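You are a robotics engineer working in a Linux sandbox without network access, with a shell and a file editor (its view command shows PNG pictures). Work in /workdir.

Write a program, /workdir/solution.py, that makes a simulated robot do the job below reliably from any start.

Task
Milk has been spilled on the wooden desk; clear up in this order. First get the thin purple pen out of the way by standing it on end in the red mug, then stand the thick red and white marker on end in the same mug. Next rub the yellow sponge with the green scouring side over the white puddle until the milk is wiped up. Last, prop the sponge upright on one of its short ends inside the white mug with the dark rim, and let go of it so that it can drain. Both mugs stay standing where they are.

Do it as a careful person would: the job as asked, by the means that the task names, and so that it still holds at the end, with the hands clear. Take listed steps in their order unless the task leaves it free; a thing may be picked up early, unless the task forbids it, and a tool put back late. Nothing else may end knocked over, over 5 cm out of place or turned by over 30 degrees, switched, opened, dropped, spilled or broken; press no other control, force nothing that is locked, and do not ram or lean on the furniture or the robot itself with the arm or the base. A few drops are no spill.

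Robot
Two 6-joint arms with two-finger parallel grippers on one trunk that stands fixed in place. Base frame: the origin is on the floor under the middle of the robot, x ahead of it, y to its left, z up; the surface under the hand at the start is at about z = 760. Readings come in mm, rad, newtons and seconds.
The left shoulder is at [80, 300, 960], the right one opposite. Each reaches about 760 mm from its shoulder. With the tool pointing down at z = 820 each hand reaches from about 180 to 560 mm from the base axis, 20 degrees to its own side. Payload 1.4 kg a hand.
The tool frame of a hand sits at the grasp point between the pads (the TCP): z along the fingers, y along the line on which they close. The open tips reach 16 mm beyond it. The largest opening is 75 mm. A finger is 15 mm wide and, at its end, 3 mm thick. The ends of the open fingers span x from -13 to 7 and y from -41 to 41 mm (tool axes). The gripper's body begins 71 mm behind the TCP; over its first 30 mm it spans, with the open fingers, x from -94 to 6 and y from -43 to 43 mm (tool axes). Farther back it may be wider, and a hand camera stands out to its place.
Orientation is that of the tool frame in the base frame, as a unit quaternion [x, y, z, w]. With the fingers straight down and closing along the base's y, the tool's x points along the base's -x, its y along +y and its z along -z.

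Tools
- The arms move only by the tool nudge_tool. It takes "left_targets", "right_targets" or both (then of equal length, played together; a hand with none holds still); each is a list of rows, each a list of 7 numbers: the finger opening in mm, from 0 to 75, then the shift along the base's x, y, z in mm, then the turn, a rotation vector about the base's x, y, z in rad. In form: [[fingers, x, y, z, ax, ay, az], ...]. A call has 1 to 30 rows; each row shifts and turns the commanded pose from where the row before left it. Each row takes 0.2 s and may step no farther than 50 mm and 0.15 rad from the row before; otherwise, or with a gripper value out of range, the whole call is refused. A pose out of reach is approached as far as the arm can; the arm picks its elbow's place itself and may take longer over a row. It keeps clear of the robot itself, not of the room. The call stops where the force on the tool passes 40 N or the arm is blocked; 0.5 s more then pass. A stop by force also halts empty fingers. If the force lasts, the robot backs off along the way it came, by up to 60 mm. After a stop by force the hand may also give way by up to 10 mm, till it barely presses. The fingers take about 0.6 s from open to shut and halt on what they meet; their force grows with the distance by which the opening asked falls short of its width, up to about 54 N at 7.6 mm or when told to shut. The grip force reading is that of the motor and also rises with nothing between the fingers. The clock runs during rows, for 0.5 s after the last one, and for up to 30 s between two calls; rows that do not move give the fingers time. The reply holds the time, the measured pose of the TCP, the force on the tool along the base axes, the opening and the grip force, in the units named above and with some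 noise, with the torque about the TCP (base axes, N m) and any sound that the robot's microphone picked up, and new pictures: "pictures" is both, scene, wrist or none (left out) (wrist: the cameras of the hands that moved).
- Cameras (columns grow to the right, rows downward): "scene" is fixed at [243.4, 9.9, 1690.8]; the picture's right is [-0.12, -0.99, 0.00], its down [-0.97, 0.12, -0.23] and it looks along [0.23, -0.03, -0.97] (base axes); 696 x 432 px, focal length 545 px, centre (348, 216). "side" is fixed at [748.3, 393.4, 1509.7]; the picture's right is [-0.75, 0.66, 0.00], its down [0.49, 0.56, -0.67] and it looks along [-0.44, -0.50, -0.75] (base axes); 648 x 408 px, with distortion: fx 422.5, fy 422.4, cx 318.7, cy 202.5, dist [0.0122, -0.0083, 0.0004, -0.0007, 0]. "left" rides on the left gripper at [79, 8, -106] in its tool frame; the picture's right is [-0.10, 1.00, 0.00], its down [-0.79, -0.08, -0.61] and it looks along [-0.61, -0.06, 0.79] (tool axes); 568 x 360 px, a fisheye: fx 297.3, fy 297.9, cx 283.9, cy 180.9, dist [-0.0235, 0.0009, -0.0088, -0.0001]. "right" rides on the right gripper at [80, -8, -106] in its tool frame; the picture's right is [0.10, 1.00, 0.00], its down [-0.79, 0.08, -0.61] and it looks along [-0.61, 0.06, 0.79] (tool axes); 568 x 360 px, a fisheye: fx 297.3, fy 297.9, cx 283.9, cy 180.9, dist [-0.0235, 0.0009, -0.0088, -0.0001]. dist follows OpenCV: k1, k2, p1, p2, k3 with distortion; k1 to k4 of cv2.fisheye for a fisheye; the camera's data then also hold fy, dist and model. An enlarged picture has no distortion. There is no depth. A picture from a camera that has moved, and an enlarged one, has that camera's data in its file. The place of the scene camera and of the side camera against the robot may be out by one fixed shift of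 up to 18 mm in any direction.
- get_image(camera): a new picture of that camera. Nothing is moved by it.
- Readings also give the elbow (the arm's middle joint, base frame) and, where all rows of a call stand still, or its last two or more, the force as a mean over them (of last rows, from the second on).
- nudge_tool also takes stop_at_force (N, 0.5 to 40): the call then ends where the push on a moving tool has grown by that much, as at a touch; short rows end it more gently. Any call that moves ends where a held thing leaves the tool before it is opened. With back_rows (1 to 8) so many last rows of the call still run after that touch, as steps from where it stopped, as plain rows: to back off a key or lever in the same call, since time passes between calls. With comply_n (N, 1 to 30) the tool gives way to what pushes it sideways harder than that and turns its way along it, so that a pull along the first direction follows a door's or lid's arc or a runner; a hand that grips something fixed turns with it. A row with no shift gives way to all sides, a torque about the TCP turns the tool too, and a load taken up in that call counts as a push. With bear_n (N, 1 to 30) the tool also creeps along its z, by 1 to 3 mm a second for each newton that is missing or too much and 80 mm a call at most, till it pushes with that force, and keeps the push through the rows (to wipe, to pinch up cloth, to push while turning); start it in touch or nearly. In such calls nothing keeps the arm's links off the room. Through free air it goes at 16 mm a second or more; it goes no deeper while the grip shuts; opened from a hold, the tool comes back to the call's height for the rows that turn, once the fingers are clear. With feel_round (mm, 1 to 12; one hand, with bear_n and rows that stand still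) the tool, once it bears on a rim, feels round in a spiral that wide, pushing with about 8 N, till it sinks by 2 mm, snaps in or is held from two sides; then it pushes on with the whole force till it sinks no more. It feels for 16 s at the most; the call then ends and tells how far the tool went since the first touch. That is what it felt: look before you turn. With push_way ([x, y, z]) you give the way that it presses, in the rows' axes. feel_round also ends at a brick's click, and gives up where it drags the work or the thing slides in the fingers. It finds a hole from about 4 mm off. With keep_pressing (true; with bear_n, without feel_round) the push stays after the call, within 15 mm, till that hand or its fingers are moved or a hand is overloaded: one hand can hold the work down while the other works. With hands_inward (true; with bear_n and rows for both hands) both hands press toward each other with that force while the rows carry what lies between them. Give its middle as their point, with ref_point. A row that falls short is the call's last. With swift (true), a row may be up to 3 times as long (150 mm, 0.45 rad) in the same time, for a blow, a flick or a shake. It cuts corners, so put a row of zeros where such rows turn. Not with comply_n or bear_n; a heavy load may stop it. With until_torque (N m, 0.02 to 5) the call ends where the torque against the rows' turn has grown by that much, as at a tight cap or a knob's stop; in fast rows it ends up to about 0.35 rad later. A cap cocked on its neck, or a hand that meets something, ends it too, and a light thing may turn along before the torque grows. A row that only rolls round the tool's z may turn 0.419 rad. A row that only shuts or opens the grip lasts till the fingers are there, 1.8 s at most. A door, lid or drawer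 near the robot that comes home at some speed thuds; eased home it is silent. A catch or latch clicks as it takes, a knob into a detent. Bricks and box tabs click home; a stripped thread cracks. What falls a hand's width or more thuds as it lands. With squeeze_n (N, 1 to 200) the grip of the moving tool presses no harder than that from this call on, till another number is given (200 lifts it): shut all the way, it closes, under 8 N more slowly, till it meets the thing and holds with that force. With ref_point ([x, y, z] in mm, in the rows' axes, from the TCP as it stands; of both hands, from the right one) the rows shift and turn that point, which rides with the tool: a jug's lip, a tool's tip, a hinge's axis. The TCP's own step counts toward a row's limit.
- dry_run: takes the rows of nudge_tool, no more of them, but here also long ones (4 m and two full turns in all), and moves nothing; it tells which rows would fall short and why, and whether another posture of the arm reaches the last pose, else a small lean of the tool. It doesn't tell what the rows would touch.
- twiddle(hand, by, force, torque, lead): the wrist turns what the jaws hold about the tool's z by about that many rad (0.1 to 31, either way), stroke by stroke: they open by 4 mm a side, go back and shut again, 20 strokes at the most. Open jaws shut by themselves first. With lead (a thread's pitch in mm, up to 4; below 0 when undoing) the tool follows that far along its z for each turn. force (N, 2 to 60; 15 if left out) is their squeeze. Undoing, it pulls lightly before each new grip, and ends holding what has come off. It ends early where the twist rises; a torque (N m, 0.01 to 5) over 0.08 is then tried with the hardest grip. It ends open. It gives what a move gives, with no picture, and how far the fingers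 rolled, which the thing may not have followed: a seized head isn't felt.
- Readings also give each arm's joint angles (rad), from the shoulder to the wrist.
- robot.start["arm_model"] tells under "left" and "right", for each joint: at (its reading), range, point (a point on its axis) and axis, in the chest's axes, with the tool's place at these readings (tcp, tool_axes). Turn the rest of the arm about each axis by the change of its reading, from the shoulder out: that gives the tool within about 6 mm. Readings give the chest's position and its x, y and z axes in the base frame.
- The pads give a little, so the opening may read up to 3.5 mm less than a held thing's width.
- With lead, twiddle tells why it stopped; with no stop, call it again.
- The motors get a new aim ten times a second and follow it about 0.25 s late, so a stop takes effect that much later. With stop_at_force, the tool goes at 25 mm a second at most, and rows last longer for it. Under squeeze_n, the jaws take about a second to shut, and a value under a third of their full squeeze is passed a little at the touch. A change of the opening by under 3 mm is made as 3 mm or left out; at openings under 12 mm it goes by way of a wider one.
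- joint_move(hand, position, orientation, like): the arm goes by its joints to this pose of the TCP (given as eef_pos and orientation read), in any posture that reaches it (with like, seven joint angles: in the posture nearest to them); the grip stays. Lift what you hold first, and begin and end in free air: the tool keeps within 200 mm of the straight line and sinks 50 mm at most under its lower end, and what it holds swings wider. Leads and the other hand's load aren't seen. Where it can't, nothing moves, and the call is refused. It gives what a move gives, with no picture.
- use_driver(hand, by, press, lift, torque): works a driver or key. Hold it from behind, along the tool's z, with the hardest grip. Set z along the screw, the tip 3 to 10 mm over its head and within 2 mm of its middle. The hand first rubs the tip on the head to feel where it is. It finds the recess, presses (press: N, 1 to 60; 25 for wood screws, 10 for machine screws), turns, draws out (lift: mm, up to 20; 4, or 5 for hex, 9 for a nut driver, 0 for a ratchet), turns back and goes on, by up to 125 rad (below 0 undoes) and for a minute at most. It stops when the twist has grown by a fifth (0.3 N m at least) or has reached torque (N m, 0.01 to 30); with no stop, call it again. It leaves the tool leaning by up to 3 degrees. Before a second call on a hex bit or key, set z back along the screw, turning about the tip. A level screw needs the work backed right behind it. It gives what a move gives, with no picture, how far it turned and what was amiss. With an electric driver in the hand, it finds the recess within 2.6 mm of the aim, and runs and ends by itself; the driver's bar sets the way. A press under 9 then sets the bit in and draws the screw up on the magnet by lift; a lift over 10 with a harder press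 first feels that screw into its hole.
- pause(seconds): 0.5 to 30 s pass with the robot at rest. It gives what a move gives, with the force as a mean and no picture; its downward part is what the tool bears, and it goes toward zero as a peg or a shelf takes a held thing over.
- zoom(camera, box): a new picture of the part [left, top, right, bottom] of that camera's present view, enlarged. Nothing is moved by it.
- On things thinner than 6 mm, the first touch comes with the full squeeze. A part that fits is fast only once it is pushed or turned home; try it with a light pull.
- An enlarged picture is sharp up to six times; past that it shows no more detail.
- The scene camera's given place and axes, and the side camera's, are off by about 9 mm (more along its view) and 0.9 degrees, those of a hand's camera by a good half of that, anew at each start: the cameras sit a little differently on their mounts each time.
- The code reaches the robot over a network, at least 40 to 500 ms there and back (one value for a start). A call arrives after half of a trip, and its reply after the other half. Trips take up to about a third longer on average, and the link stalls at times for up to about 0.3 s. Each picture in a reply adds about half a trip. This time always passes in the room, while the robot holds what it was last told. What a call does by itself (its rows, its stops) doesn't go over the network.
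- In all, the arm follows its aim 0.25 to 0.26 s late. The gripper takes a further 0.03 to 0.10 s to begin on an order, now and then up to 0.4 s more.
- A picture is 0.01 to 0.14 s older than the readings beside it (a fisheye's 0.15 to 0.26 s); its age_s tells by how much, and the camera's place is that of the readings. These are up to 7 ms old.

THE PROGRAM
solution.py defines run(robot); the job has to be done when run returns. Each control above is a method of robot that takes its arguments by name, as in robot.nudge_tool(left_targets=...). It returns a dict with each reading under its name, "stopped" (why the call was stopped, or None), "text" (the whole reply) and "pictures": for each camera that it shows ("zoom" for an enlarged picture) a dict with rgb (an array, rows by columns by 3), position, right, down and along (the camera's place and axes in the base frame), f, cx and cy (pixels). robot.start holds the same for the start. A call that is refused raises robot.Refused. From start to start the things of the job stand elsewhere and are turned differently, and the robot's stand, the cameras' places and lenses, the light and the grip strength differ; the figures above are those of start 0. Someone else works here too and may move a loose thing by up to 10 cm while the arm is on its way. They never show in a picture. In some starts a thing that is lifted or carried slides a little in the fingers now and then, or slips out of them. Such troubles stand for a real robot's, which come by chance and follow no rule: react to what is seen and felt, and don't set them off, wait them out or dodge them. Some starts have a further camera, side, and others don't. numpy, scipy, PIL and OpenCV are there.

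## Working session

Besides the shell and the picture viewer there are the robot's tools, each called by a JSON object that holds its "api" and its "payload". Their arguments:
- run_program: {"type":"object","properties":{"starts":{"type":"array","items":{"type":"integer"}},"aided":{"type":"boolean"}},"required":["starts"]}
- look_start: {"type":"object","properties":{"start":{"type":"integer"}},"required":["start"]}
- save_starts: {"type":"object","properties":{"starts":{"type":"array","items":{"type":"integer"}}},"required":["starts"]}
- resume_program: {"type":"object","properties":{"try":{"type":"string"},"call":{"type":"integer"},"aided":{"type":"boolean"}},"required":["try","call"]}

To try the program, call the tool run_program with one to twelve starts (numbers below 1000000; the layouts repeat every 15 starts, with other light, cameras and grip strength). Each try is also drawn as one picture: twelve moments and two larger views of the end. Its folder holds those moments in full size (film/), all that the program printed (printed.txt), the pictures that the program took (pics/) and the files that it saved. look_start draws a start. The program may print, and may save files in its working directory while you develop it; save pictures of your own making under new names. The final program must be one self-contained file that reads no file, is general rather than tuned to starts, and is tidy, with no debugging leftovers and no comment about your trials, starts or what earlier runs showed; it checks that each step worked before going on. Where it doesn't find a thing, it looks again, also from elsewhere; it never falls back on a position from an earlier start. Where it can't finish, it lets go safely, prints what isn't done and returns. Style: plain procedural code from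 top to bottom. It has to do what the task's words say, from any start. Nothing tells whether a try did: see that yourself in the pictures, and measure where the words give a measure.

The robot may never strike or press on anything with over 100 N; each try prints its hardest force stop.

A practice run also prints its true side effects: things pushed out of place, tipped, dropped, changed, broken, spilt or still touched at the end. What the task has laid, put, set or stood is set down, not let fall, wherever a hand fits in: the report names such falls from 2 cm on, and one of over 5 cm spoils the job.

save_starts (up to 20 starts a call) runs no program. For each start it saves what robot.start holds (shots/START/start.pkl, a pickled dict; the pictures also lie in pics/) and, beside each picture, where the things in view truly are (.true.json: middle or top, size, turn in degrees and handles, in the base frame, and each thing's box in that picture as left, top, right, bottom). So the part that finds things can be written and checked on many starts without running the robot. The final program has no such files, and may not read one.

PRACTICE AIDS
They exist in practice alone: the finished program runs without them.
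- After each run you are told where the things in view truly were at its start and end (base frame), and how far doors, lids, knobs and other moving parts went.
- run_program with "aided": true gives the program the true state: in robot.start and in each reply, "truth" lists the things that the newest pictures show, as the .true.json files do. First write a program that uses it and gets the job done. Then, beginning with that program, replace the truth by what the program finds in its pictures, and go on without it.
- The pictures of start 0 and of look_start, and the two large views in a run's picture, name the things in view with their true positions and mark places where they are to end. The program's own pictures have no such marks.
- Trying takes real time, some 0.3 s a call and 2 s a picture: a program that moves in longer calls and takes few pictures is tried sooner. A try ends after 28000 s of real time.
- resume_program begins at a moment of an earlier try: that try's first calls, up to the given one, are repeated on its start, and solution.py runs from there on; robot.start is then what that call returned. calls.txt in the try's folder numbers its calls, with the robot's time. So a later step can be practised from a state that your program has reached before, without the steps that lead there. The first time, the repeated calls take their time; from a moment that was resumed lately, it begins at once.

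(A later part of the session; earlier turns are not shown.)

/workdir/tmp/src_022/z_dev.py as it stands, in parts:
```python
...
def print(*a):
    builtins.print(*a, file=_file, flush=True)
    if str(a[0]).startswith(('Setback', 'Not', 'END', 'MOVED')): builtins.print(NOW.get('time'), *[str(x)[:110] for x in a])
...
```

```bash
cd /workdir; cat > tmp/h5.py <<'E'
import glob,re,numpy as np,ast
np.set_printoptions(precision=1,suppress=True,linewidth=170)
out=[]
for f in sorted(glob.glob('runs/0[12]*/log.txt')):
    if int(f[5:8])<17: continue
    L=open(f).read().split('\n'); ev=[]
    for i,l in enumerate(L):
        m=re.match(r'(\d+) t=\S+ (\w) (\S+) n=\d+ \[(.*?)\] lag \[(.*?)\].* F (\[.*?\]) o (\S+)',l)
        if m and 'truth' in L[i+1]:
            t=dict((a,b) for a,b,c in ast.literal_eval(L[i+1].split('truth')[1].strip()))
            ev.append((m[3],np.array(m[4].split(),float),np.array(m[5].split(),float),np.array(t.get('sponge',[np.nan]*3)),float(m[7]),ast.literal_eval(m[6])))
    for a,b,c in zip(ev,ev[1:],ev[2:]):
        if b[0].endswith('lay_down/let_go/set_fingers') and b[4]>70:
            out.append((np.linalg.norm((b[1]-a[1])[:2]),np.linalg.norm((b[3]-a[3])[:2]),np.linalg.norm((c[3]-b[3])[:2]),c[3][2],a[1][2],a[2][2],a[5][2],a[3][2],f[5:16]))
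for o in sorted(out): print('hand slide %.1f  sponge at opening %.1f  sponge at withdrawal %.1f z %.0f | tcp z %.1f lag z %.1f Fz %.1f sponge z %.0f %s'%o)
E
python3 tmp/h5.py
```

```text
hand slide 0.1  sponge at opening 0.0  sponge at withdrawal 4.5 z 776 | tcp z 776.0 lag z 9.6 Fz 2.5 sponge z 776 020_start41
hand slide 0.1  sponge at opening 0.0  sponge at withdrawal 2.2 z 776 | tcp z 783.5 lag z 7.8 Fz 3.6 sponge z 776 021_start52
hand slide 0.1  sponge at opening 0.0  sponge at withdrawal 4.5 z 776 | tcp z 779.2 lag z 8.8 Fz 4.0 sponge z 776 017_start27
hand slide 0.1  sponge at opening 1.0  sponge at withdrawal 0.0 z 776 | tcp z 778.9 lag z 8.6 Fz 3.2 sponge z 776 017_start36
hand slide 0.1  sponge at opening 0.0  sponge at withdrawal 5.0 z 776 | tcp z 776.7 lag z 9.6 Fz 2.8 sponge z 776 021_start60
hand slide 0.1  sponge at opening 0.0  sponge at withdrawal 0.0 z 776 | tcp z 790.3 lag z 7.1 Fz 1.7 sponge z 777 021_start58
hand slide 0.2  sponge at opening 1.0  sponge at withdrawal 0.0 z 776 | tcp z 782.3 lag z 6.8 Fz 3.8 sponge z 776 021_start54
hand slide 0.2  sponge at opening 1.0  sponge at withdrawal 2.8 z 776 | tcp z 792.0 lag z 8.0 Fz 2.4 sponge z 777 019_start43
hand slide 0.2  sponge at opening 1.0  sponge at withdrawal 2.2 z 776 | tcp z 791.6 lag z 8.7 Fz 3.8 sponge z 776 017_start35
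hand slide 0.2  sponge at opening 0.0  sponge at withdrawal 0.0 z 776 | tcp z 786.0 lag z 8.4 Fz 2.4 sponge z 777 017_start34
hand slide 0.3  sponge at opening 0.0  sponge at withdrawal 0.0 z 776 | tcp z 777.0 lag z 7.7 Fz 2.9 sponge z 776 019_start41
hand slide 0.3  sponge at opening 1.0  sponge at withdrawal 4.2 z 776 | tcp z 776.2 lag z 7.6 Fz 2.5 sponge z 777 019_start41
hand slide 0.4  sponge at opening 1.0  sponge at withdrawal 5.4 z 776 | tcp z 780.9 lag z 7.6 Fz 3.4 sponge z 776 021_start57
hand slide 0.4  sponge at opening 0.0  sponge at withdrawal 2.8 z 776 | tcp z 775.8 lag z 8.4 Fz 3.4 sponge z 776 021_start56
hand slide 0.6  sponge at opening 1.0  sponge at withdrawal 0.0 z 776 | tcp z 780.5 lag z 6.4 Fz 4.1 sponge z 776 017_start36
hand slide 0.7  sponge at opening 1.0  sponge at withdrawal 3.6 z 776 | tcp z 783.5 lag z 7.7 Fz 1.9 sponge z 776 019_start42
hand slide 0.7  sponge at opening 1.0  sponge at withdrawal 1.4 z 776 | tcp z 784.0 lag z 10.2 Fz 4.8 sponge z 776 017_start37
hand slide 0.8  sponge at opening 0.0  sponge at withdrawal 0.0 z 776 | tcp z 779.2 lag z 7.4 Fz 2.4 sponge z 776 019_start49
hand slide 0.8  sponge at opening 0.0  sponge at withdrawal 3.6 z 776 | tcp z 780.7 lag z 8.1 Fz 3.3 sponge z 776 021_start63
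hand slide 0.9  sponge at opening 1.0  sponge at withdrawal 0.0 z 776 | tcp z 791.4 lag z 9.2 Fz 3.2 sponge z 776 021_start50
hand slide 0.9  sponge at opening 0.0  sponge at withdrawal 1.0 z 776 | tcp z 781.4 lag z 9.9 Fz 3.5 sponge z 776 019_start48
hand slide 1.1  sponge at opening 1.0  sponge at withdrawal 3.2 z 776 | tcp z 779.1 lag z 9.7 Fz 3.2 sponge z 776 021_start51
hand slide 1.1  sponge at opening 1.0  sponge at withdrawal 12.2 z 776 | tcp z 788.0 lag z 10.1 Fz 3.3 sponge z 776 021_start55
hand slide 1.3  sponge at opening 0.0  sponge at withdrawal 1.4 z 776 | tcp z 778.2 lag z 7.2 Fz 3.4 sponge z 776 021_start64
hand slide 1.3  sponge at opening 0.0  sponge at withdrawal 5.0 z 776 | tcp z 790.7 lag z 10.8 Fz 3.4 sponge z 776 019_start45
hand slide 1.4  sponge at opening 2.2  sponge at withdrawal 0.0 z 776 | tcp z 788.6 lag z 7.7 Fz 3.5 sponge z 778 021_start62
hand slide 1.4  sponge at opening 0.0  sponge at withdrawal 0.0 z 776 | tcp z 790.8 lag z 5.8 Fz 1.6 sponge z 776 018_start37
hand slide 3.0  sponge at opening 0.0  sponge at withdrawal 0.0 z 776 | tcp z 794.1 lag z 8.9 Fz 2.7 sponge z 777 018_start28
hand slide 3.1  sponge at opening 0.0  sponge at withdrawal 5.8 z 776 | tcp z 775.9 lag z 8.4 Fz 3.1 sponge z 776 019_start45
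hand slide 3.7  sponge at opening 1.0  sponge at withdrawal 13.2 z 776 | tcp z 786.4 lag z 6.9 Fz 2.0 sponge z 776 019_start40
hand slide 4.1  sponge at opening 1.0  sponge at withdrawal 1.4 z 776 | tcp z 779.3 lag z 7.5 Fz 2.9 sponge z 776 017_start30
hand slide 4.3  sponge at opening 1.0  sponge at withdrawal 1.0 z 776 | tcp z 782.1 lag z 8.1 Fz 2.3 sponge z 777 017_start38
hand slide 4.3  sponge at opening 2.2  sponge at withdrawal 2.2 z 776 | tcp z 779.2 lag z 7.9 Fz 2.2 sponge z 776 017_start33
hand slide 5.4  sponge at opening 3.2  sponge at withdrawal 5.1 z 776 | tcp z 793.7 lag z 7.9 Fz 2.2 sponge z 776 018_start37
hand slide 6.4  sponge at opening 3.6  sponge at withdrawal 0.0 z 776 | tcp z 781.8 lag z 8.3 Fz 2.4 sponge z 777 019_start61
hand slide 7.4  sponge at opening 4.5  sponge at withdrawal 0.0 z 776 | tcp z 785.8 lag z 8.1 Fz 3.6 sponge z 776 019_start44
hand slide 7.4  sponge at opening 4.0  sponge at withdrawal 9.2 z 776 | tcp z 782.9 lag z 8.1 Fz 3.6 sponge z 776 019_start47
hand slide 7.9  sponge at opening 5.4  sponge at withdrawal 11.2 z 776 | tcp z 779.6 lag z 5.9 Fz 2.4 sponge z 776 019_start53
hand slide 8.9  sponge at opening 6.3  sponge at withdrawal 1.0 z 776 | tcp z 781.2 lag z 6.8 Fz 0.5 sponge z 776 017_start39
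hand slide 9.1  sponge at opening 10.0  sponge at withdrawal 9.5 z 776 | tcp z 784.8 lag z 9.9 Fz 2.5 sponge z 776 018_start33
hand slide 9.6  sponge at opening 9.8  sponge at withdrawal 2.2 z 776 | tcp z 793.3 lag z 8.6 Fz 3.5 sponge z 776 018_start28
hand slide 9.7  sponge at opening 9.2  sponge at withdrawal 6.7 z 776 | tcp z 795.5 lag z 5.1 Fz 2.7 sponge z 776 018_start33
hand slide 10.3  sponge at opening 9.1  sponge at withdrawal 7.1 z 776 | tcp z 784.7 lag z 9.5 Fz 3.6 sponge z 776 017_start32
hand slide 10.7  sponge at opening 9.2  sponge at withdrawal 8.6 z 776 | tcp z 784.6 lag z 7.9 Fz 3.8 sponge z 776 019_start59
hand slide 11.4  sponge at opening 7.1  sponge at withdrawal 20.6 z 814 | tcp z 777.4 lag z 16.8 Fz 6.4 sponge z 779 018_start46
hand slide 11.4  sponge at opening 13.0  sponge at withdrawal 3.2 z 776 | tcp z 781.9 lag z 6.8 Fz 3.8 sponge z 776 018_start46
```

```bash
cd /workdir; ls; ls src tmp | head -150; wc -l src/*.py solution.py; md5sum solution.py tmp/final_022.py; cat tmp/build.sh
```

```text
__pycache__
pics
runs
shots
solution.py
src
start0
tmp
src:
a_head.py
b_geom.py
c_shapes.py
d_vision.py
e_plan.py
f_motion.py
g_look.py
h_job.py
z_dev.py

tmp:
base.py
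build.sh
camlib.py
chains.py
cols.py
e1.py
e2.py
e20.py
e21.py
e22.py
e23.py
e24.py
e25.py
e26.py
e27.py
e28.py
e29.py
e3.py
e30.py
e31.py
e32.py
e4.py
e5.py
ed.py
ends022.png
exp1.py
exp2.py
exp3.py
final_022.py
final_023_same_as_022.py
grid.py
h1.py
h2.py
h3.py
h4.py
h5.py
head.py
held.pkl
kin.py
kin0.py
lib.py
lm.py
log.txt
m.png
m1.png
m104.png
meas.py
mkheld.py
mont.py
moves.py
mugs.py
o1
o2
ov.png
ov.py
p.py
p104.png
p105.png
p108.png
probe_head.py
q.py
rel.pkl
rel_head.py
sh.py
sheet.py
sheet0.png
sheet1.png
sheet2.png
sheet3.png
src_008
src_011
src_012
src_014
src_017
src_019
src_022
starts022.png
stress.py
sysid.py
t1.py
t10.py
t11.py
t12.py
t13.py
t14.py
t15.py
t16.py
t17.py
t18.py
t19.py
t2.py
t20.py
t21.py
t22.py
t23.py
t24.py
t3.py
t4.py
t5.py
t6.py
t7.py
t8.py
t9.py
t_plan.py
t_scene.py
v.py
x_wipe.py
z_force.py
zs.py
    20 src/a_head.py
   105 src/b_geom.py
   106 src/c_shapes.py
   351 src/d_vision.py
   284 src/e_plan.py
   137 src/f_motion.py
   217 src/g_look.py
   306 src/h_job.py
    84 src/z_dev.py
  1524 solution.py
  3134 total
c4dad6e8b2d1e8a1ab45269fda11bfee  solution.py
c4dad6e8b2d1e8a1ab45269fda11bfee  tmp/final_022.py
cd /workdir; if [ "$1" = final ]; then cat src/[a-y]_*.py; else cat src/[a-z]_*.py; fi | python -c "
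import sys,re; print(re.sub(r'\n{4,}','\n\n\n',sys.stdin.read()).rstrip())" > solution.py; python -m py_compile solution.py && wc -l solution.py
```

```bash
cd /workdir; cat src/a_*.py src/b_*.py
```

```text
"""Stand the pen and the marker in the red mug, wipe up the milk, stand the sponge in the white mug.

Lengths are in mm, angles in rad. A pose is a pair (position, rotation matrix) in the base frame.
"""
import re

import cv2
import numpy as np
from scipy.spatial import cKDTree
from scipy.spatial.transform import Rotation

X, Y, Z = np.eye(3)
DESK = 760.0
SIDE = {"left": 1, "right": -1}


class Setback(Exception):
    """A step has not worked; the program looks at the desk again and starts that step anew."""


# ---------------------------------------------------------------- geometry and arm kinematics

JOINT_RANGE = np.array([[-2.583, 3.019], [-1.536, 2.059], [0.035, 3.054],
                        [-1.536, 1.536], [0.035, 3.107], [-2.059, 2.059]])
UPPER_ARM = 264.0
FOREARM = np.array([245.0, 0, 60])
WRIST_LINK = 74.0
WRIST_TO_TCP = np.array([44.0, 0, 166.3])
FINGERS_DOWN = np.diag([-1.0, 1, -1])
LEVEL = {hand: np.eye(3) for hand in SIDE}  # turns a hand's read orientation into the one that its camera shows


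def rot(vector):
    return cv2.Rodrigues(np.asarray(vector, float))[0]


def rotvec(matrix):
    return Rotation.from_matrix(matrix).as_rotvec()


def unit(vector):
    return vector / np.linalg.norm(vector, axis=-1, keepdims=True)


def heading(angle):
    return np.array([np.cos(angle), np.sin(angle), 0])


def bearing(vector):
    return np.arctan2(vector[1], vector[0])


def compose(a, b):
    return a[0] + a[1] @ b[0], a[1] @ b[1]


def invert(pose):
    return -pose[1].T @ pose[0], pose[1].T


def moved(pose, shift):
    return pose[0] + shift, pose[1]


def placed(pose, points):
    return np.asarray(points) @ pose[1].T + pose[0]


def levelling(pose):
    """The small turn that sets a resting thing level."""
    axis = pose[1][:, np.abs(pose[1][2]).argmax()]
    return rot(np.cross(axis * np.sign(axis[2]), Z))


def attitude(azimuth, lean):
    """Tool axes with -x heading to the azimuth and the fingers leaning that way from straight down."""
    return rot(azimuth * Z) @ rot(-lean * Y) @ FINGERS_DOWN


def arm_chain(hand, q):
    """The places of shoulder, elbow and both wrist joints, and the tool's pose."""
    side = SIDE[hand]
    axes = rot(-side * q[0] * Z)
    shoulder = np.array([60.0, 300 * side, 960]) + 20 * axes[:, 0]
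    axes = axes @ rot(q[1] * Y)
    elbow = shoulder + UPPER_ARM * axes[:, 2]
    axes = axes @ rot((q[2] - np.pi / 2) * Y)
    cuff = elbow + axes @ FOREARM
    axes = axes @ rot((q[3] - np.pi / 2) * Y)
    wrist = cuff - WRIST_LINK * axes[:, 2]
    axes = axes @ rot(side * (q[4] - np.pi / 2) * X) @ rot(side * q[5] * Z) @ FINGERS_DOWN
    return [shoulder, elbow, cuff, wrist], (wrist + axes @ WRIST_TO_TCP, LEVEL[hand] @ axes)


def joints_for(hand, pose):
    """The joint angles that give a tool pose, or None where it is too far away."""
    side, axes = SIDE[hand], LEVEL[hand].T @ pose[1]
    wrist = pose[0] - axes @ WRIST_TO_TCP - [60, 300 * side, 960]
    yaw = bearing(wrist)
    axes = rot(-yaw * Z) @ axes
    pitch = np.arctan2(-axes[2, 2], axes[0, 2])
    out = np.hypot(wrist[0], wrist[1]) - 20 - WRIST_LINK * np.cos(pitch)
    up = wrist[2] + WRIST_LINK * np.sin(pitch)
    forearm = np.linalg.norm(FOREARM)
    cosine = (out ** 2 + up ** 2 - UPPER_ARM ** 2 - forearm ** 2) / (2 * UPPER_ARM * forearm)
    if abs(cosine) > 1:
        return None
    bend = np.arccos(cosine)
    shoulder = np.arctan2(out, up) - np.arctan2(forearm * np.sin(bend), UPPER_ARM + forearm * cosine)
    elbow = bend + np.arctan2(FOREARM[2], FOREARM[0])
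    rest = rot((np.pi / 2 - pitch) * Y) @ axes @ FINGERS_DOWN
    return np.array([-side * yaw, shoulder, elbow, pitch - shoulder - elbow + np.pi / 2,
                     side * np.arctan2(-rest[1, 2], rest[2, 2]) + np.pi / 2,
                     side * np.arctan2(-rest[0, 1], rest[0, 0])])


def slack(hand, pose):
    """How far the joints stay from their limits in this pose; 200 mm of spare reach count as 1 rad."""
    q = joints_for(hand, pose)
    if q is None:
        return -1.0
    spare_reach = (UPPER_ARM + np.linalg.norm(FOREARM)) * (1 - np.cos((q[2] - bearing(FOREARM[::2])) / 2)) - 2
    return min((q - JOINT_RANGE[:, 0]).min(), (JOINT_RANGE[:, 1] - q).min(), spare_reach / 200)
```

```bash
cd /workdir; cat src/c_*.py src/d_*.py
```

```text
# ---------------------------------------------------------------- shapes

def circle(radius, z, count=48):
    angles = np.linspace(0, 2 * np.pi, count, endpoint=False)
    return np.c_[radius * np.cos(angles), radius * np.sin(angles), np.full(count, float(z))]


def box(low, high):
    return np.array([[x, y, z] for x in (low[0], high[0]) for y in (low[1], high[1]) for z in (low[2], high[2])], float)


def barrel(*sections):
    """Corners of a round body along x, from its sections (x, radius)."""
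    return np.vstack([circle(radius, x, 20)[:, [2, 0, 1]] for x, radius in sections])


def slab(length, width, corner, low, high):
    """Corners of a block with rounded upright edges."""
    arc = circle(corner, 0, 16)
    rim = np.vstack([arc + [sx * (length / 2 - corner), sy * (width / 2 - corner), 0]
                     for sx in (-1, 1) for sy in (-1, 1)])
    rim = rim[cv2.convexHull(rim[:, :2].astype(np.float32), returnPoints=False).ravel()]
    return np.vstack([rim + low * Z, rim + high * Z])


# Each thing is a list of convex parts with their tints, and the height of its origin over the desk.
PARTS = {
    "pen": [("purple", barrel((-65, 4.4), (40, 4.4))),
            ("pale", barrel((40, 4.2), (65, 4.2)))],
    "marker": [("red", barrel((-67.5, 7.5), (-63, 9), (-20, 9))),
               ("pale", barrel((-19, 8.7), (59.5, 8.7))),
               ("red", barrel((59.5, 8.2), (67.5, 8.2)))],
    "sponge": [("green", slab(94, 64, 8, 9, 15.5)),
               ("foam", slab(94, 64, 8, -15.5, 15.5)),
               ("yellow", slab(94, 64, 8, -15.5, 9))],
    "pinched sponge": [("yellow", box((-46, -24, -15.5), (-42, 24, 9))),
                       ("dim green", box((-46, -24, 9), (46, 24, 15.5)))],
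    "pinched sponge, yellow up": [("yellow", box((-46, -24, -15.5), (46, 24, 9))),
                                  ("dim green", box((-46, -24, 9), (-42, 24, 15.5)))],
    "red mug": [("pale", circle(37.5, 0)),
                ("red", np.vstack([circle(39, 0), circle(39, -92)]))],
    "white mug": [("rim", circle(41.3, -1.5)),
                  ("pale", np.vstack([circle(42, -1.5), circle(40.5, -74), circle(36, -80)]))],
}
PARTS["sponge on edge"] = [(tint, corners[:, [0, 2, 1]]) for tint, corners in PARTS["sponge"]]
PARTS["sponge on end"] = [(tint, corners[:, [1, 2, 0]]) for tint, corners in PARTS["sponge"]]
HEIGHT = {"pen": 4.4, "marker": 9.0, "sponge": 15.5, "sponge on edge": 32.0, "sponge on end": 47.0,
          "red mug": 95.0, "white mug": 80.0}
LENGTH = {"pen": 130.0, "marker": 135.0, "sponge": 94.0, "sponge on edge": 94.0, "sponge on end": 64.0}
WIDTH = {"pen": 8.8, "marker": 17.5, "sponge": 64.0, "sponge on edge": 31.0, "sponge on end": 31.0}
MUG_FLOOR = 5.0
MUGS = ("red mug", "white mug")
RODS = ("pen", "marker")
UPSET = ("sponge on edge", "sponge on end")
HOME = {"pen": "red mug", "marker": "red mug", "sponge": "white mug"}
FINGERTIP = np.array([6.0, 0, 16])
PINCH = np.array([1.0, 0, 11])
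HAND_CAMERA = np.array([80.0, 0, -106])

# Sections of a finger across the tool's z: z, the x of its back edge, its thickness.
FINGER = [(16, -6, 3), (0, -20, 5.5), (-22, -37, 13), (-45, -72, 26), (-71, -94, 28)]


def finger_pieces(opening):
    """The convex pieces of both fingers in the tool's frame, the two tips first."""
    return [np.array([[x, side * (opening / 2 + y), z] for z, back, thick in pair
                      for x in (6, back) for y in (0, thick)], float)
            for pair in zip(FINGER, FINGER[1:]) for side in (-1, 1)]


def hand_pieces(opening):
    """The convex pieces of the whole hand: fingers, rail, block, motor, stalk and camera."""
    return finger_pieces(opening) + [box((-94, -43, -90), (6, 43, -64)), box((-92, -18, -108), (-72, 18, -85)),
                                     box((-73, -29, -190), (-15, 29, -90)), box((-15, -12, -126), (80, 12, -114)),
                                     box((77, -21, -131), (102, 21, -103))]


def hand_points(opening):
    """Points that cover the hand, about 9 mm apart."""
    shares = np.linspace(0, 1, 10)[:, None, None, None]
    points = np.vstack([(piece + shares * (piece[:, None] - piece)).reshape(-1, 3) for piece in hand_pieces(opening)])
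    points = points[np.argsort(-np.linalg.norm(points - [-20, 0, -60], axis=1))]
    return points[np.unique(np.round(points / 9), axis=0, return_index=True)[1]]


def balls(points, radius):
    return np.c_[points, np.full(len(points), float(radius))]


def body_of(name, pose):
    return [placed(pose, corners) for _, corners in PARTS[name]]


def handle_points(pose):
    """Points along the upper bow of a mug's handle, which lies on the mug's x."""
    return placed(pose, [[47, 0, -15], [55, 0, -15], [62, 0, -19], [68, 0, -27], [70, 0, -38]])


def balls_of(name, pose):
    """Balls (x, y, z, radius) that fill a thing."""
    if name in MUGS:
        return np.vstack([balls([pose[0] - 42 * Z], 42), balls(handle_points(pose), 7)])
    radius = min(HEIGHT[name], 10)
    size = np.array([LENGTH[name] / 2, WIDTH[name] / 2, HEIGHT[name]]) - radius
    grid = np.meshgrid(*(np.linspace(-half, half, 1 + int(half / 6)) for half in np.maximum(size, 0)))
    return balls(placed(pose, np.reshape(grid, (3, -1)).T), radius)
# ---------------------------------------------------------------- pictures

def project(picture, points):
    offset = np.asarray(points, float) - picture["position"]
    x, y, z = (offset @ picture[axis] for axis in ("right", "down", "along"))
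    if picture.get("model") == "fisheye":
        across = np.hypot(x, y) + 1e-9
        angle = np.minimum(np.arctan2(across, z), 1.3)
        scale = angle * np.polyval([*picture["dist"][::-1], 1], angle ** 2) / across
    else:
        scale = 1 / np.maximum(z, 1)
    return np.stack([picture["cx"] + picture["f"] * x * scale,
                     picture["cy"] + picture.get("fy", picture["f"]) * y * scale], -1)


def sample(layer, pixels, outside=0.0):
    """The values of a picture's layer at a list or a grid of pixels."""
    grid = pixels.reshape(-1, pixels.shape[-2], 2).astype(np.float32)
    values = cv2.remap(layer, grid, None, cv2.INTER_LINEAR, borderValue=outside)
    return values.reshape(pixels.shape[:-1])


def ramp(value, low, high):
    return np.clip((value - low) / (high - low), 0, 1)


def tints(rgb):
    """How well each pixel matches each colour of the job, from 0 to 1, whatever its brightness."""
    smooth = cv2.GaussianBlur(rgb.astype(np.float32), (0, 0), 0.8)
    r, g, b = cv2.split(smooth)
    top = smooth.max(2) + 12
    filled = cv2.morphologyEx(r, cv2.MORPH_CLOSE, cv2.getStructuringElement(cv2.MORPH_ELLIPSE, (11, 11)))
    green, foam = ramp((g - np.maximum(r, b)) / top, -0.05, 0.25), ramp((2 * g - r - b) / top, 0.05, 0.35)
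    return {"green": green, "foam": foam, "yellow": foam * (1 - green),
            "dim green": ramp(foam, 0, 0.5) * ramp((r - b) / top, 0.5, 0.3),
            "purple": ramp((np.minimum(r, b) - g) / top, 0.0, 0.3),
            "red": ramp((r - g - 1.3 * np.abs(g - b)) / top, 0.0, 0.42),
            "pale": ramp((smooth.max(2) - smooth.min(2)) / top, 0.52, 0.1),
            "rim": ramp((filled - r) / (filled + 12), 0.04, 0.5)}


def silhouette(picture, corners):
    """Those corners of a convex body that the camera sees on its outline, in order."""
    offset = corners - picture["position"]
    ahead = unit(offset.mean(0))
    across = unit(np.cross(picture["down"], ahead))
    flat = np.c_[offset @ across, offset @ np.cross(ahead, across)] / np.maximum(offset @ ahead, 1)[:, None]
    return corners[cv2.convexHull((1000 * flat).astype(np.float32), returnPoints=False).ravel()]


def outline(picture, corners, spacing=4.0):
    """Evenly spread points of a convex body's outline, with their outward normals in the picture."""
    loop = silhouette(picture, corners)
    loop = np.vstack([loop, loop[:1]])
    run = np.r_[0, np.cumsum(np.linalg.norm(np.diff(project(picture, loop), axis=0), axis=1))]
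    count = int(np.clip(run[-1] / spacing, 12, 160))
    stops = (np.arange(count) + 0.5) * run[-1] / count
    points, before, after = (np.stack([np.interp(stops + step, run, loop[:, k]) for k in range(3)], 1)
                             for step in (0, -0.5, 0.5))
    tangent = unit(project(picture, after) - project(picture, before) + 1e-9)
    return points, tangent[:, ::-1] * [1, -1]


def shadow(picture, bodies, pad=0):
    """A layer that is 1 where these convex bodies lie in the picture."""
    layer = np.zeros(picture["rgb"].shape[:2], np.uint8)
    for corners in bodies:
        pixels = project(picture, outline(picture, corners, 2.0)[0])
        cv2.fillPoly(layer, [np.round(8 * pixels).astype(np.int32)], 1, shift=3)
    return cv2.dilate(layer, np.ones((2 * pad + 1,) * 2, np.uint8)).astype(np.float32)


def prepare(picture, hiding=()):
    """The picture with its tints and the layer of pixels that are hidden or unlit."""
    unlit = cv2.dilate((cv2.blur(picture["rgb"].max(2), (5, 5)) < 4).astype(np.uint8), np.ones((9, 9), np.uint8))
    return {**picture, **tints(picture["rgb"]), "hidden": np.maximum(shadow(picture, hiding, 3), unlit)}


def camera_shift(pictures, tool, opening):
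    """How far a hand camera sits from its given place (tool axes), judged by the two fingertips.

    The pictures share one opening; the camera's data and the tool's pose are those of the last.
    """
    layers = []
    for picture in pictures:
        r, _, b = cv2.split(cv2.GaussianBlur(picture["rgb"].astype(np.float32), (0, 0), 0.7) + 10)
        layers.append(np.log(r) + 1.5 * np.abs(r - b) / np.maximum(r, b))
    unlike_finger = np.max(layers, axis=0)
    shift = np.zeros(3)
    for reach in (24, 6, 3):
        picture = {**pictures[-1], "position": pictures[-1]["position"] + tool[1] @ shift}
        steps = np.linspace(-reach, reach, 49)
        offsets = np.stack(np.meshgrid(steps, steps), -1).reshape(-1, 1, 2)
        slopes, misses = [], []
        for piece in finger_pieces(opening)[:2]:
            points, normals = outline(picture, placed(tool, piece), 1.5)
            free = placed(invert(tool), points)[:, 2] > 0.5
            pixels, normals = project(picture, points[free]) + offsets, normals[free]
            contrast = sample(unlike_finger, pixels + 1.5 * normals) - sample(unlike_finger, pixels - 1.5 * normals)
            misses.append(offsets[np.tanh(contrast / 0.8).sum(1).argmax(), 0])
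            tip = placed(tool, piece[:4].mean(0))
            slopes.append((project(picture, tip - tool[1].T) - project(picture, tip)).T)
        slopes, misses = np.vstack([*slopes, 0.15 * np.eye(3)]), np.r_[np.ravel(misses), -0.15 * shift]
        shift += np.linalg.lstsq(slopes, misses, rcond=None)[0]
    return shift


def parts_seen(picture, name, pose):
    """A thing's parts with their tints, the nearest first; the sponge's far layer is left out."""
    parts = [(tint, placed(pose, corners)) for tint, corners in PARTS[name]]
    parts.sort(key=lambda part: np.linalg.norm(part[1].mean(0) - picture["position"]))
    return parts[:2] if name.startswith("sponge") else parts


def edges(picture, name, pose, reach):
    """Looks across a thing's outline for the edges of its parts' tints.

    Gives the outline's points, their normals, the pixels to the best edge and that edge's strength.
    """
    steps = np.arange(-reach - 2, reach + 2.1, 0.5)
    found, nearer = [], []
    for tint, corners in parts_seen(picture, name, pose):
        points, normals = outline(picture, corners)
        pixels = project(picture, points)
        line = pixels[:, None] + steps[:, None] * normals[:, None]
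        values = cv2.blur(sample(picture[tint], line), (4, 1))
        blocked = sample(picture["hidden"], line, 1.0) > 0.5
        drop = (values[:, 2:-5] - values[:, 7:]) * ~(blocked[:, 2:-5] | blocked[:, 7:])
        if tint == "rim":
            drop = (values[:, 4:-3] + values[:, 5:-2]) / 2 * ~(blocked[:, 2:-5] | blocked[:, 7:])
        offsets = steps[4:-3]
        best = (drop * (1 - 0.4 * (offsets / reach) ** 2)).argmax(1)
        seen = ~blocked[:, len(steps) // 2]
        if name.startswith("pinched"):
            seen &= np.abs(normals[:, 0]) < 0.6
        if name in RODS:
            for polygon in nearer:
                seen &= np.array([cv2.pointPolygonTest(polygon, pixel.tolist(), True) < 1 for pixel in pixels])
            nearer.append(pixels.astype(np.float32))
        found.append(np.c_[points, normals, offsets[best], drop[np.arange(len(best)), best]][seen])
    table = np.vstack(found)
    return table[:, :3], table[:, 3:5], table[:, 5], table[:, 6]


def refine(picture, name, start, expected, spread, axes=np.eye(3)):
    """Fits a thing's pose to the edges in a picture and tells the share of its outline that matches.

    spread tells how far the pose may be from the expected one, along and about the given axes.
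    """
    position, turn = start
    prior = np.kron(np.eye(2), axes.T) / np.asarray(spread, float)[:, None]
    pixels_per_mm = picture["f"] / np.linalg.norm(position - picture["position"])
    for reach in (8, 8, 6, 4, 3, 2, 1.5, 1.5):
        reach = max(3, round(reach * pixels_per_mm))
        points, normals, offsets, strength = edges(picture, name, (position, turn), reach)
        if len(points) < 12:
            return start, 0.0
        pixels = project(picture, points)
        slope = np.stack([((project(picture, points + axis) - pixels) * normals).sum(1) for axis in (X, Y, Z)], 1)
        slope = np.c_[slope, np.cross(points - position, slope)]
        deviation = np.r_[position - expected[0], rotvec(turn @ expected[1].T)]
        step = np.zeros(6)
        for tolerance in (1.0, 0.5, 0.25):
            weight = ramp(strength, 0.08, 0.4) / (1 + ((offsets - slope @ step) / (tolerance * reach)) ** 2) / 3
            step = np.linalg.solve(slope.T @ (weight[:, None] * slope) + prior.T @ prior,
                                   slope.T @ (weight * offsets) - prior.T @ prior @ deviation)
        position, turn = position + step[:3], rot(step[3:]) @ turn
    matched = ramp(strength, 0.08, 0.25) * (np.abs(offsets - slope @ step) < max(1.6, 1.2 * pixels_per_mm))
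    return (position, turn), matched.sum() / (len(matched) + 6)


def plan_view(centre, span, z, cell):
    """A level grid of points, its columns along x and its rows along y."""
    xs, ys = (centre[k] + np.arange(-span[k], span[k] + cell / 2, cell) for k in (0, 1))
    return np.stack(np.broadcast_arrays(xs[None], ys[:, None], z), -1)


def slopes_of(layer):
    smooth = cv2.GaussianBlur(layer.astype(np.float32), (0, 0), 1.2)
    return np.array(np.gradient(smooth))


def candidates(picture, name, centre, span):
    """The poses at the centre's height at which the picture's edges best follow this thing's outline."""
    cell, half, eye = 2.0, 50, picture["position"]
    grid = plan_view(centre, span, centre[2], cell)
    pixels = project(picture, grid)
    visible = cv2.erode(1 - sample(picture["hidden"], pixels, 1.0), np.ones((3, 3), np.uint8))
    fields = {}
    for tint, _ in PARTS[name]:
        layer = sample(picture[tint], pixels)
        field = cv2.GaussianBlur(layer, (0, 0), 1.2)[None] / 3 if tint == "rim" else slopes_of(layer)
        fields[tint] = visible * field / (np.linalg.norm(field, axis=0) + 0.04)
    turns = [rot(yaw * Z) for yaw in np.radians(np.arange(0, 1 if name in MUGS else 360, 7.5))]
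    if name == "sponge":
        turns = [turn @ side_up for turn in turns[:24] for side_up in (np.eye(3), rot(np.pi * X))]
    scores = np.zeros((len(turns), *visible.shape), np.float32)
    for score, turn in zip(scores, turns):
        parts = parts_seen(picture, name, (centre, turn))
        for tint in {tint for tint, _ in parts}:
            inside = np.zeros((2 * half + 1,) * 2, np.uint8)
            for rays in (corners - eye for shade, corners in parts if shade == tint):
                flat = eye + rays * (centre[2] - eye[2]) / np.minimum(rays[:, 2:], -1) - centre
                hull = cv2.convexHull(np.round(8 * (flat[:, :2] / cell + half)).astype(np.int32))
                cv2.fillConvexPoly(inside, hull, 1, shift=3)
            kernels = slopes_of(inside)
            if tint == "rim":
                kernels = np.linalg.norm(kernels, axis=0)[None]
            for layer, kernel in zip(fields[tint], kernels):
                score += cv2.filter2D(layer, -1, kernel, borderType=cv2.BORDER_CONSTANT)
    best, poses = scores.max(0), []
    for _ in range(4):
        row, column = np.unravel_index(best.argmax(), best.shape)
        poses.append((grid[row, column], turns[scores[:, row, column].argmax()]))
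        cv2.circle(best, (int(column), int(row)), 15, -9, -1)
    return poses


def locate(picture, name, near, span, doubts, last=None):
    """The best fitting pose of a thing that rests on the desk around a place, and how well it fits.

    The doubts tell how far its height and its tilt may seem off. With no span, it is sought only at its last pose.
    """
    spread = [60, 60, doubts[0], doubts[1], doubts[1], 0.5]
    starts = ([last] if last else []) + (candidates(picture, name, near, span) if span[0] else [])
    fits = [refine(picture, name, pose, (np.r_[pose[0][:2], near[2]], levelling(pose) @ pose[1]), spread)
            for pose in starts]
    return max(fits, key=lambda fit: fit[1] + (0.05 if last and fit is fits[0] else 0))


def hidden_share(picture, name, pose):
    return sample(picture["hidden"], project(picture, np.vstack(body_of(name, pose))), 1.0).mean()


def stands_out(picture, name, pose):
    """Whether the sponge's colours fill this pose and are seen to end there, which they don't on a yellow cloth."""
    inside, near, far = (shadow(picture, body_of(name, pose), pad) * (1 - picture["hidden"]) for pad in (0, 4, 12))
    filled, around = ((area * picture["foam"]).sum() / (area.sum() + 1) for area in (inside, far - near))
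    return filled > 0.5 and around < 0.25 and hidden_share(picture, name, pose) < 0.15


def with_handle(picture, name, pose, earlier=np.zeros(3)):
    """A mug's level pose, turned so that its x points to the handle; in doubt, the way in which it pointed earlier."""
    own = shadow(picture, body_of(name, pose), 1)
    layer = np.where(np.maximum(own, picture["hidden"]) > 0, 0.45, picture["red" if name == "red mug" else "pale"])
    poses = [(pose[0], rot(yaw * Z)) for yaw in np.radians(np.arange(0, 360, 4))]
    scores = sample(layer.astype(np.float32), project(picture, [handle_points(p) for p in poses])).mean(1)
    scores += [0.15 * earlier @ turn[:, 0] for _, turn in poses]
    return poses[sum(np.roll(scores, shift) for shift in range(-2, 3)).argmax()]


def standing_rod(picture, name, mug):
    """The pose in which a rod best seems to stand in the red mug, and how much of its colour shows there."""
    length, eye, rim = LENGTH[name], picture["position"], mug[0]
    spots = plan_view((0, 0), (32, 32), 0, 4).reshape(-1, 3)
    spots = spots[np.linalg.norm(spots, axis=1) < 36 - WIDTH[name] / 2]
    feet = (rim + spots[::2] - (HEIGHT["red mug"] - MUG_FLOOR) * Z)[:, None]
    axes = unit(rim + spots - feet).reshape(-1, 3)
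    feet = np.repeat(feet[:, 0], len(spots), 0)
    heights = np.linspace(2, length - 2, 27)
    points = feet[:, None] + axes[:, None] * heights[:, None]
    crossing = eye + (points - eye) * (rim[2] - eye[2]) / (points[..., 2:] - eye[2])
    pixels = project(picture, points)
    tint, hidden = PARTS[name][0][0], picture["hidden"]
    layer = picture[tint]
    if tint == "red":
        handle = np.vstack([box(point - 9, point + 9) for point in handle_points(mug)])
        wall = shadow(picture, body_of("red mug", mug) + [handle], 3) - shadow(picture, [placed(mug, circle(33, 0))])
        hidden = np.maximum(hidden, wall)
        layer = cv2.erode(layer * (1 - picture["purple"]), np.ones((5, 5), np.uint8))
    seen = (points[..., 2] > rim[2]) | (np.linalg.norm(crossing - rim, axis=-1) < 34)
    seen &= sample(hidden, pixels, 1.0) < 0.5
    colour = 2 * ramp(sample(layer, pixels), 0.2, 0.7) - 1
    mm_per_pixel = np.linalg.norm(rim - eye) / picture["f"]
    stride = np.linalg.norm(pixels[:, -1] - pixels[:, 0], axis=1) * mm_per_pixel / len(heights)
    fits = []
    for up in (1, -1):
        along = up * (heights - length / 2)
        coloured = np.any([(along > c[:, 0].min()) & (along < c[:, 0].max()) for t, c in PARTS[name] if t == tint], 0)
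        scores = (seen * np.where(coloured, colour, -0.25 * colour)).sum(1) * (stride + 1)
        scores -= 0.012 * ((feet - rim)[:, :2] ** 2).sum(1)
        best = scores.argmax()
        axis = up * axes[best]
        side = unit(np.cross(X, axis))
        shown = (seen[best] & coloured & (colour[best] > 0)).sum() / max((seen[best] & coloured).sum(), 2)
        pose = feet[best] + axes[best] * length / 2, np.c_[axis, side, np.cross(axis, side)]
        fits.append((scores[best], pose, shown))
    return max(fits, key=lambda fit: fit[0])[1:]


def standing_sponge(picture, mug):
    """The pose in which the sponge best seems to stand in the white mug, and how well its upper end fits."""
    centre = mug[0] + (MUG_FLOOR + LENGTH["sponge"] / 2 - HEIGHT["white mug"]) * Z
    sunk = shadow(picture, body_of("white mug", mug), 3) - shadow(picture, [placed(mug, circle(36, 0))])
    picture = {**picture, "hidden": np.maximum(picture["hidden"], sunk)}
    poses = [(centre, rot(yaw * Z) @ rot(np.pi / 2 * Y)) for yaw in np.radians(np.arange(0, 360, 24))]
    fits = [refine(picture, "sponge", pose, pose, [6, 6, 4, 0.12, 0.12, 0.3]) for pose in poses]
    return max(fits, key=lambda fit: fit[1])


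def milkiness(picture, grid, covering):
    """How milky the desk looks at the points of a grid, from 0 (wood) to 1, and how bright against wood."""
    pixels = project(picture, grid)
    covered = sample(np.maximum(picture["hidden"], shadow(picture, covering, 4)), pixels, 1.0) > 0.5
    red, _, blue = (sample(layer, pixels) + 8 for layer in cv2.split(picture["rgb"].astype(np.float32)))
    blueness = blue / red
    wood = (blueness <= np.percentile(blueness, 50)) | ((blueness < 0.75) & ~covered)
    milky = ramp(blueness, np.median(blueness[wood]), 0.95) * ramp(red / np.median(red[wood]), 0.7, 0.95)
    return np.where(covered, np.nan, milky), blue / np.median(blue[wood])


def puddle_in(picture, centre, span, covering):
    """The points of the largest white patch that lies free on the desk around a place, or None."""
    grid = plan_view(centre, span, DESK, 2)
    milky, bright = milkiness(picture, grid, covering)
    labels, sizes = cv2.connectedComponentsWithStats((milky > 0.5).astype(np.uint8))[1:3]
    for label in np.argsort(-sizes[1:, cv2.CC_STAT_AREA])[:6] + 1:
        inside = labels == label
        depth = cv2.distanceTransform(inside.astype(np.uint8), cv2.DIST_L2, 3).max()
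        if depth > 7 and bright[inside].mean() > 1.8 and not (inside[[0, -1]].any() or inside[:, [0, -1]].any()):
            return grid[inside]
    return None


def milk_left(picture, puddle, covering):
    """The points at which milk still shows, as drops or as a film, or at which the puddle's place is hidden."""
    grid = plan_view(puddle.mean(0), (110, 110), DESK, 1.5)
    milky = milkiness(picture, grid, covering)[0]
    distance = cKDTree(puddle).query(grid)[0]
    inside, around = distance < 1.5, (distance > 8) & (distance < 25)
    hidden = np.isnan(milky)
    if hidden[inside].mean() > 0.1 or np.nanmedian(milky[inside]) - np.nanmedian(milky[around]) > 0.12:
        return grid[inside]
    drops = (milky > 0.45) & (distance < 25)
    return grid[drops] if drops.sum() > 15 else grid[:0, 0]


def tall_spots(picture):
    """Points on the big things that are not bare wood, such as the machines on the desk."""
    grid = plan_view((710, 0), (240, 550), DESK + 65, 5)
    pixels = project(picture, grid)
    red, _, blue = (sample(layer, pixels) + 8 for layer in cv2.split(picture["rgb"].astype(np.float32)))
    other = ((blue > 0.74 * red) & (sample(picture["hidden"], pixels, 1.0) < 0.5)).astype(np.uint8)
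    other = cv2.morphologyEx(other, cv2.MORPH_CLOSE, np.ones((3, 3), np.uint8))
    cores = (cv2.blur(other.astype(np.float32), (23, 23)) > 0.85).astype(np.uint8)
    solid = other & cv2.dilate(cores, np.ones((25, 25), np.uint8))
    solid = cv2.morphologyEx(solid, cv2.MORPH_OPEN, np.ones((5, 5), np.uint8))
    solid = cv2.erode(solid, np.ones((3, 3), np.uint8))
    return grid[::3, ::3][solid[::3, ::3] > 0]
```

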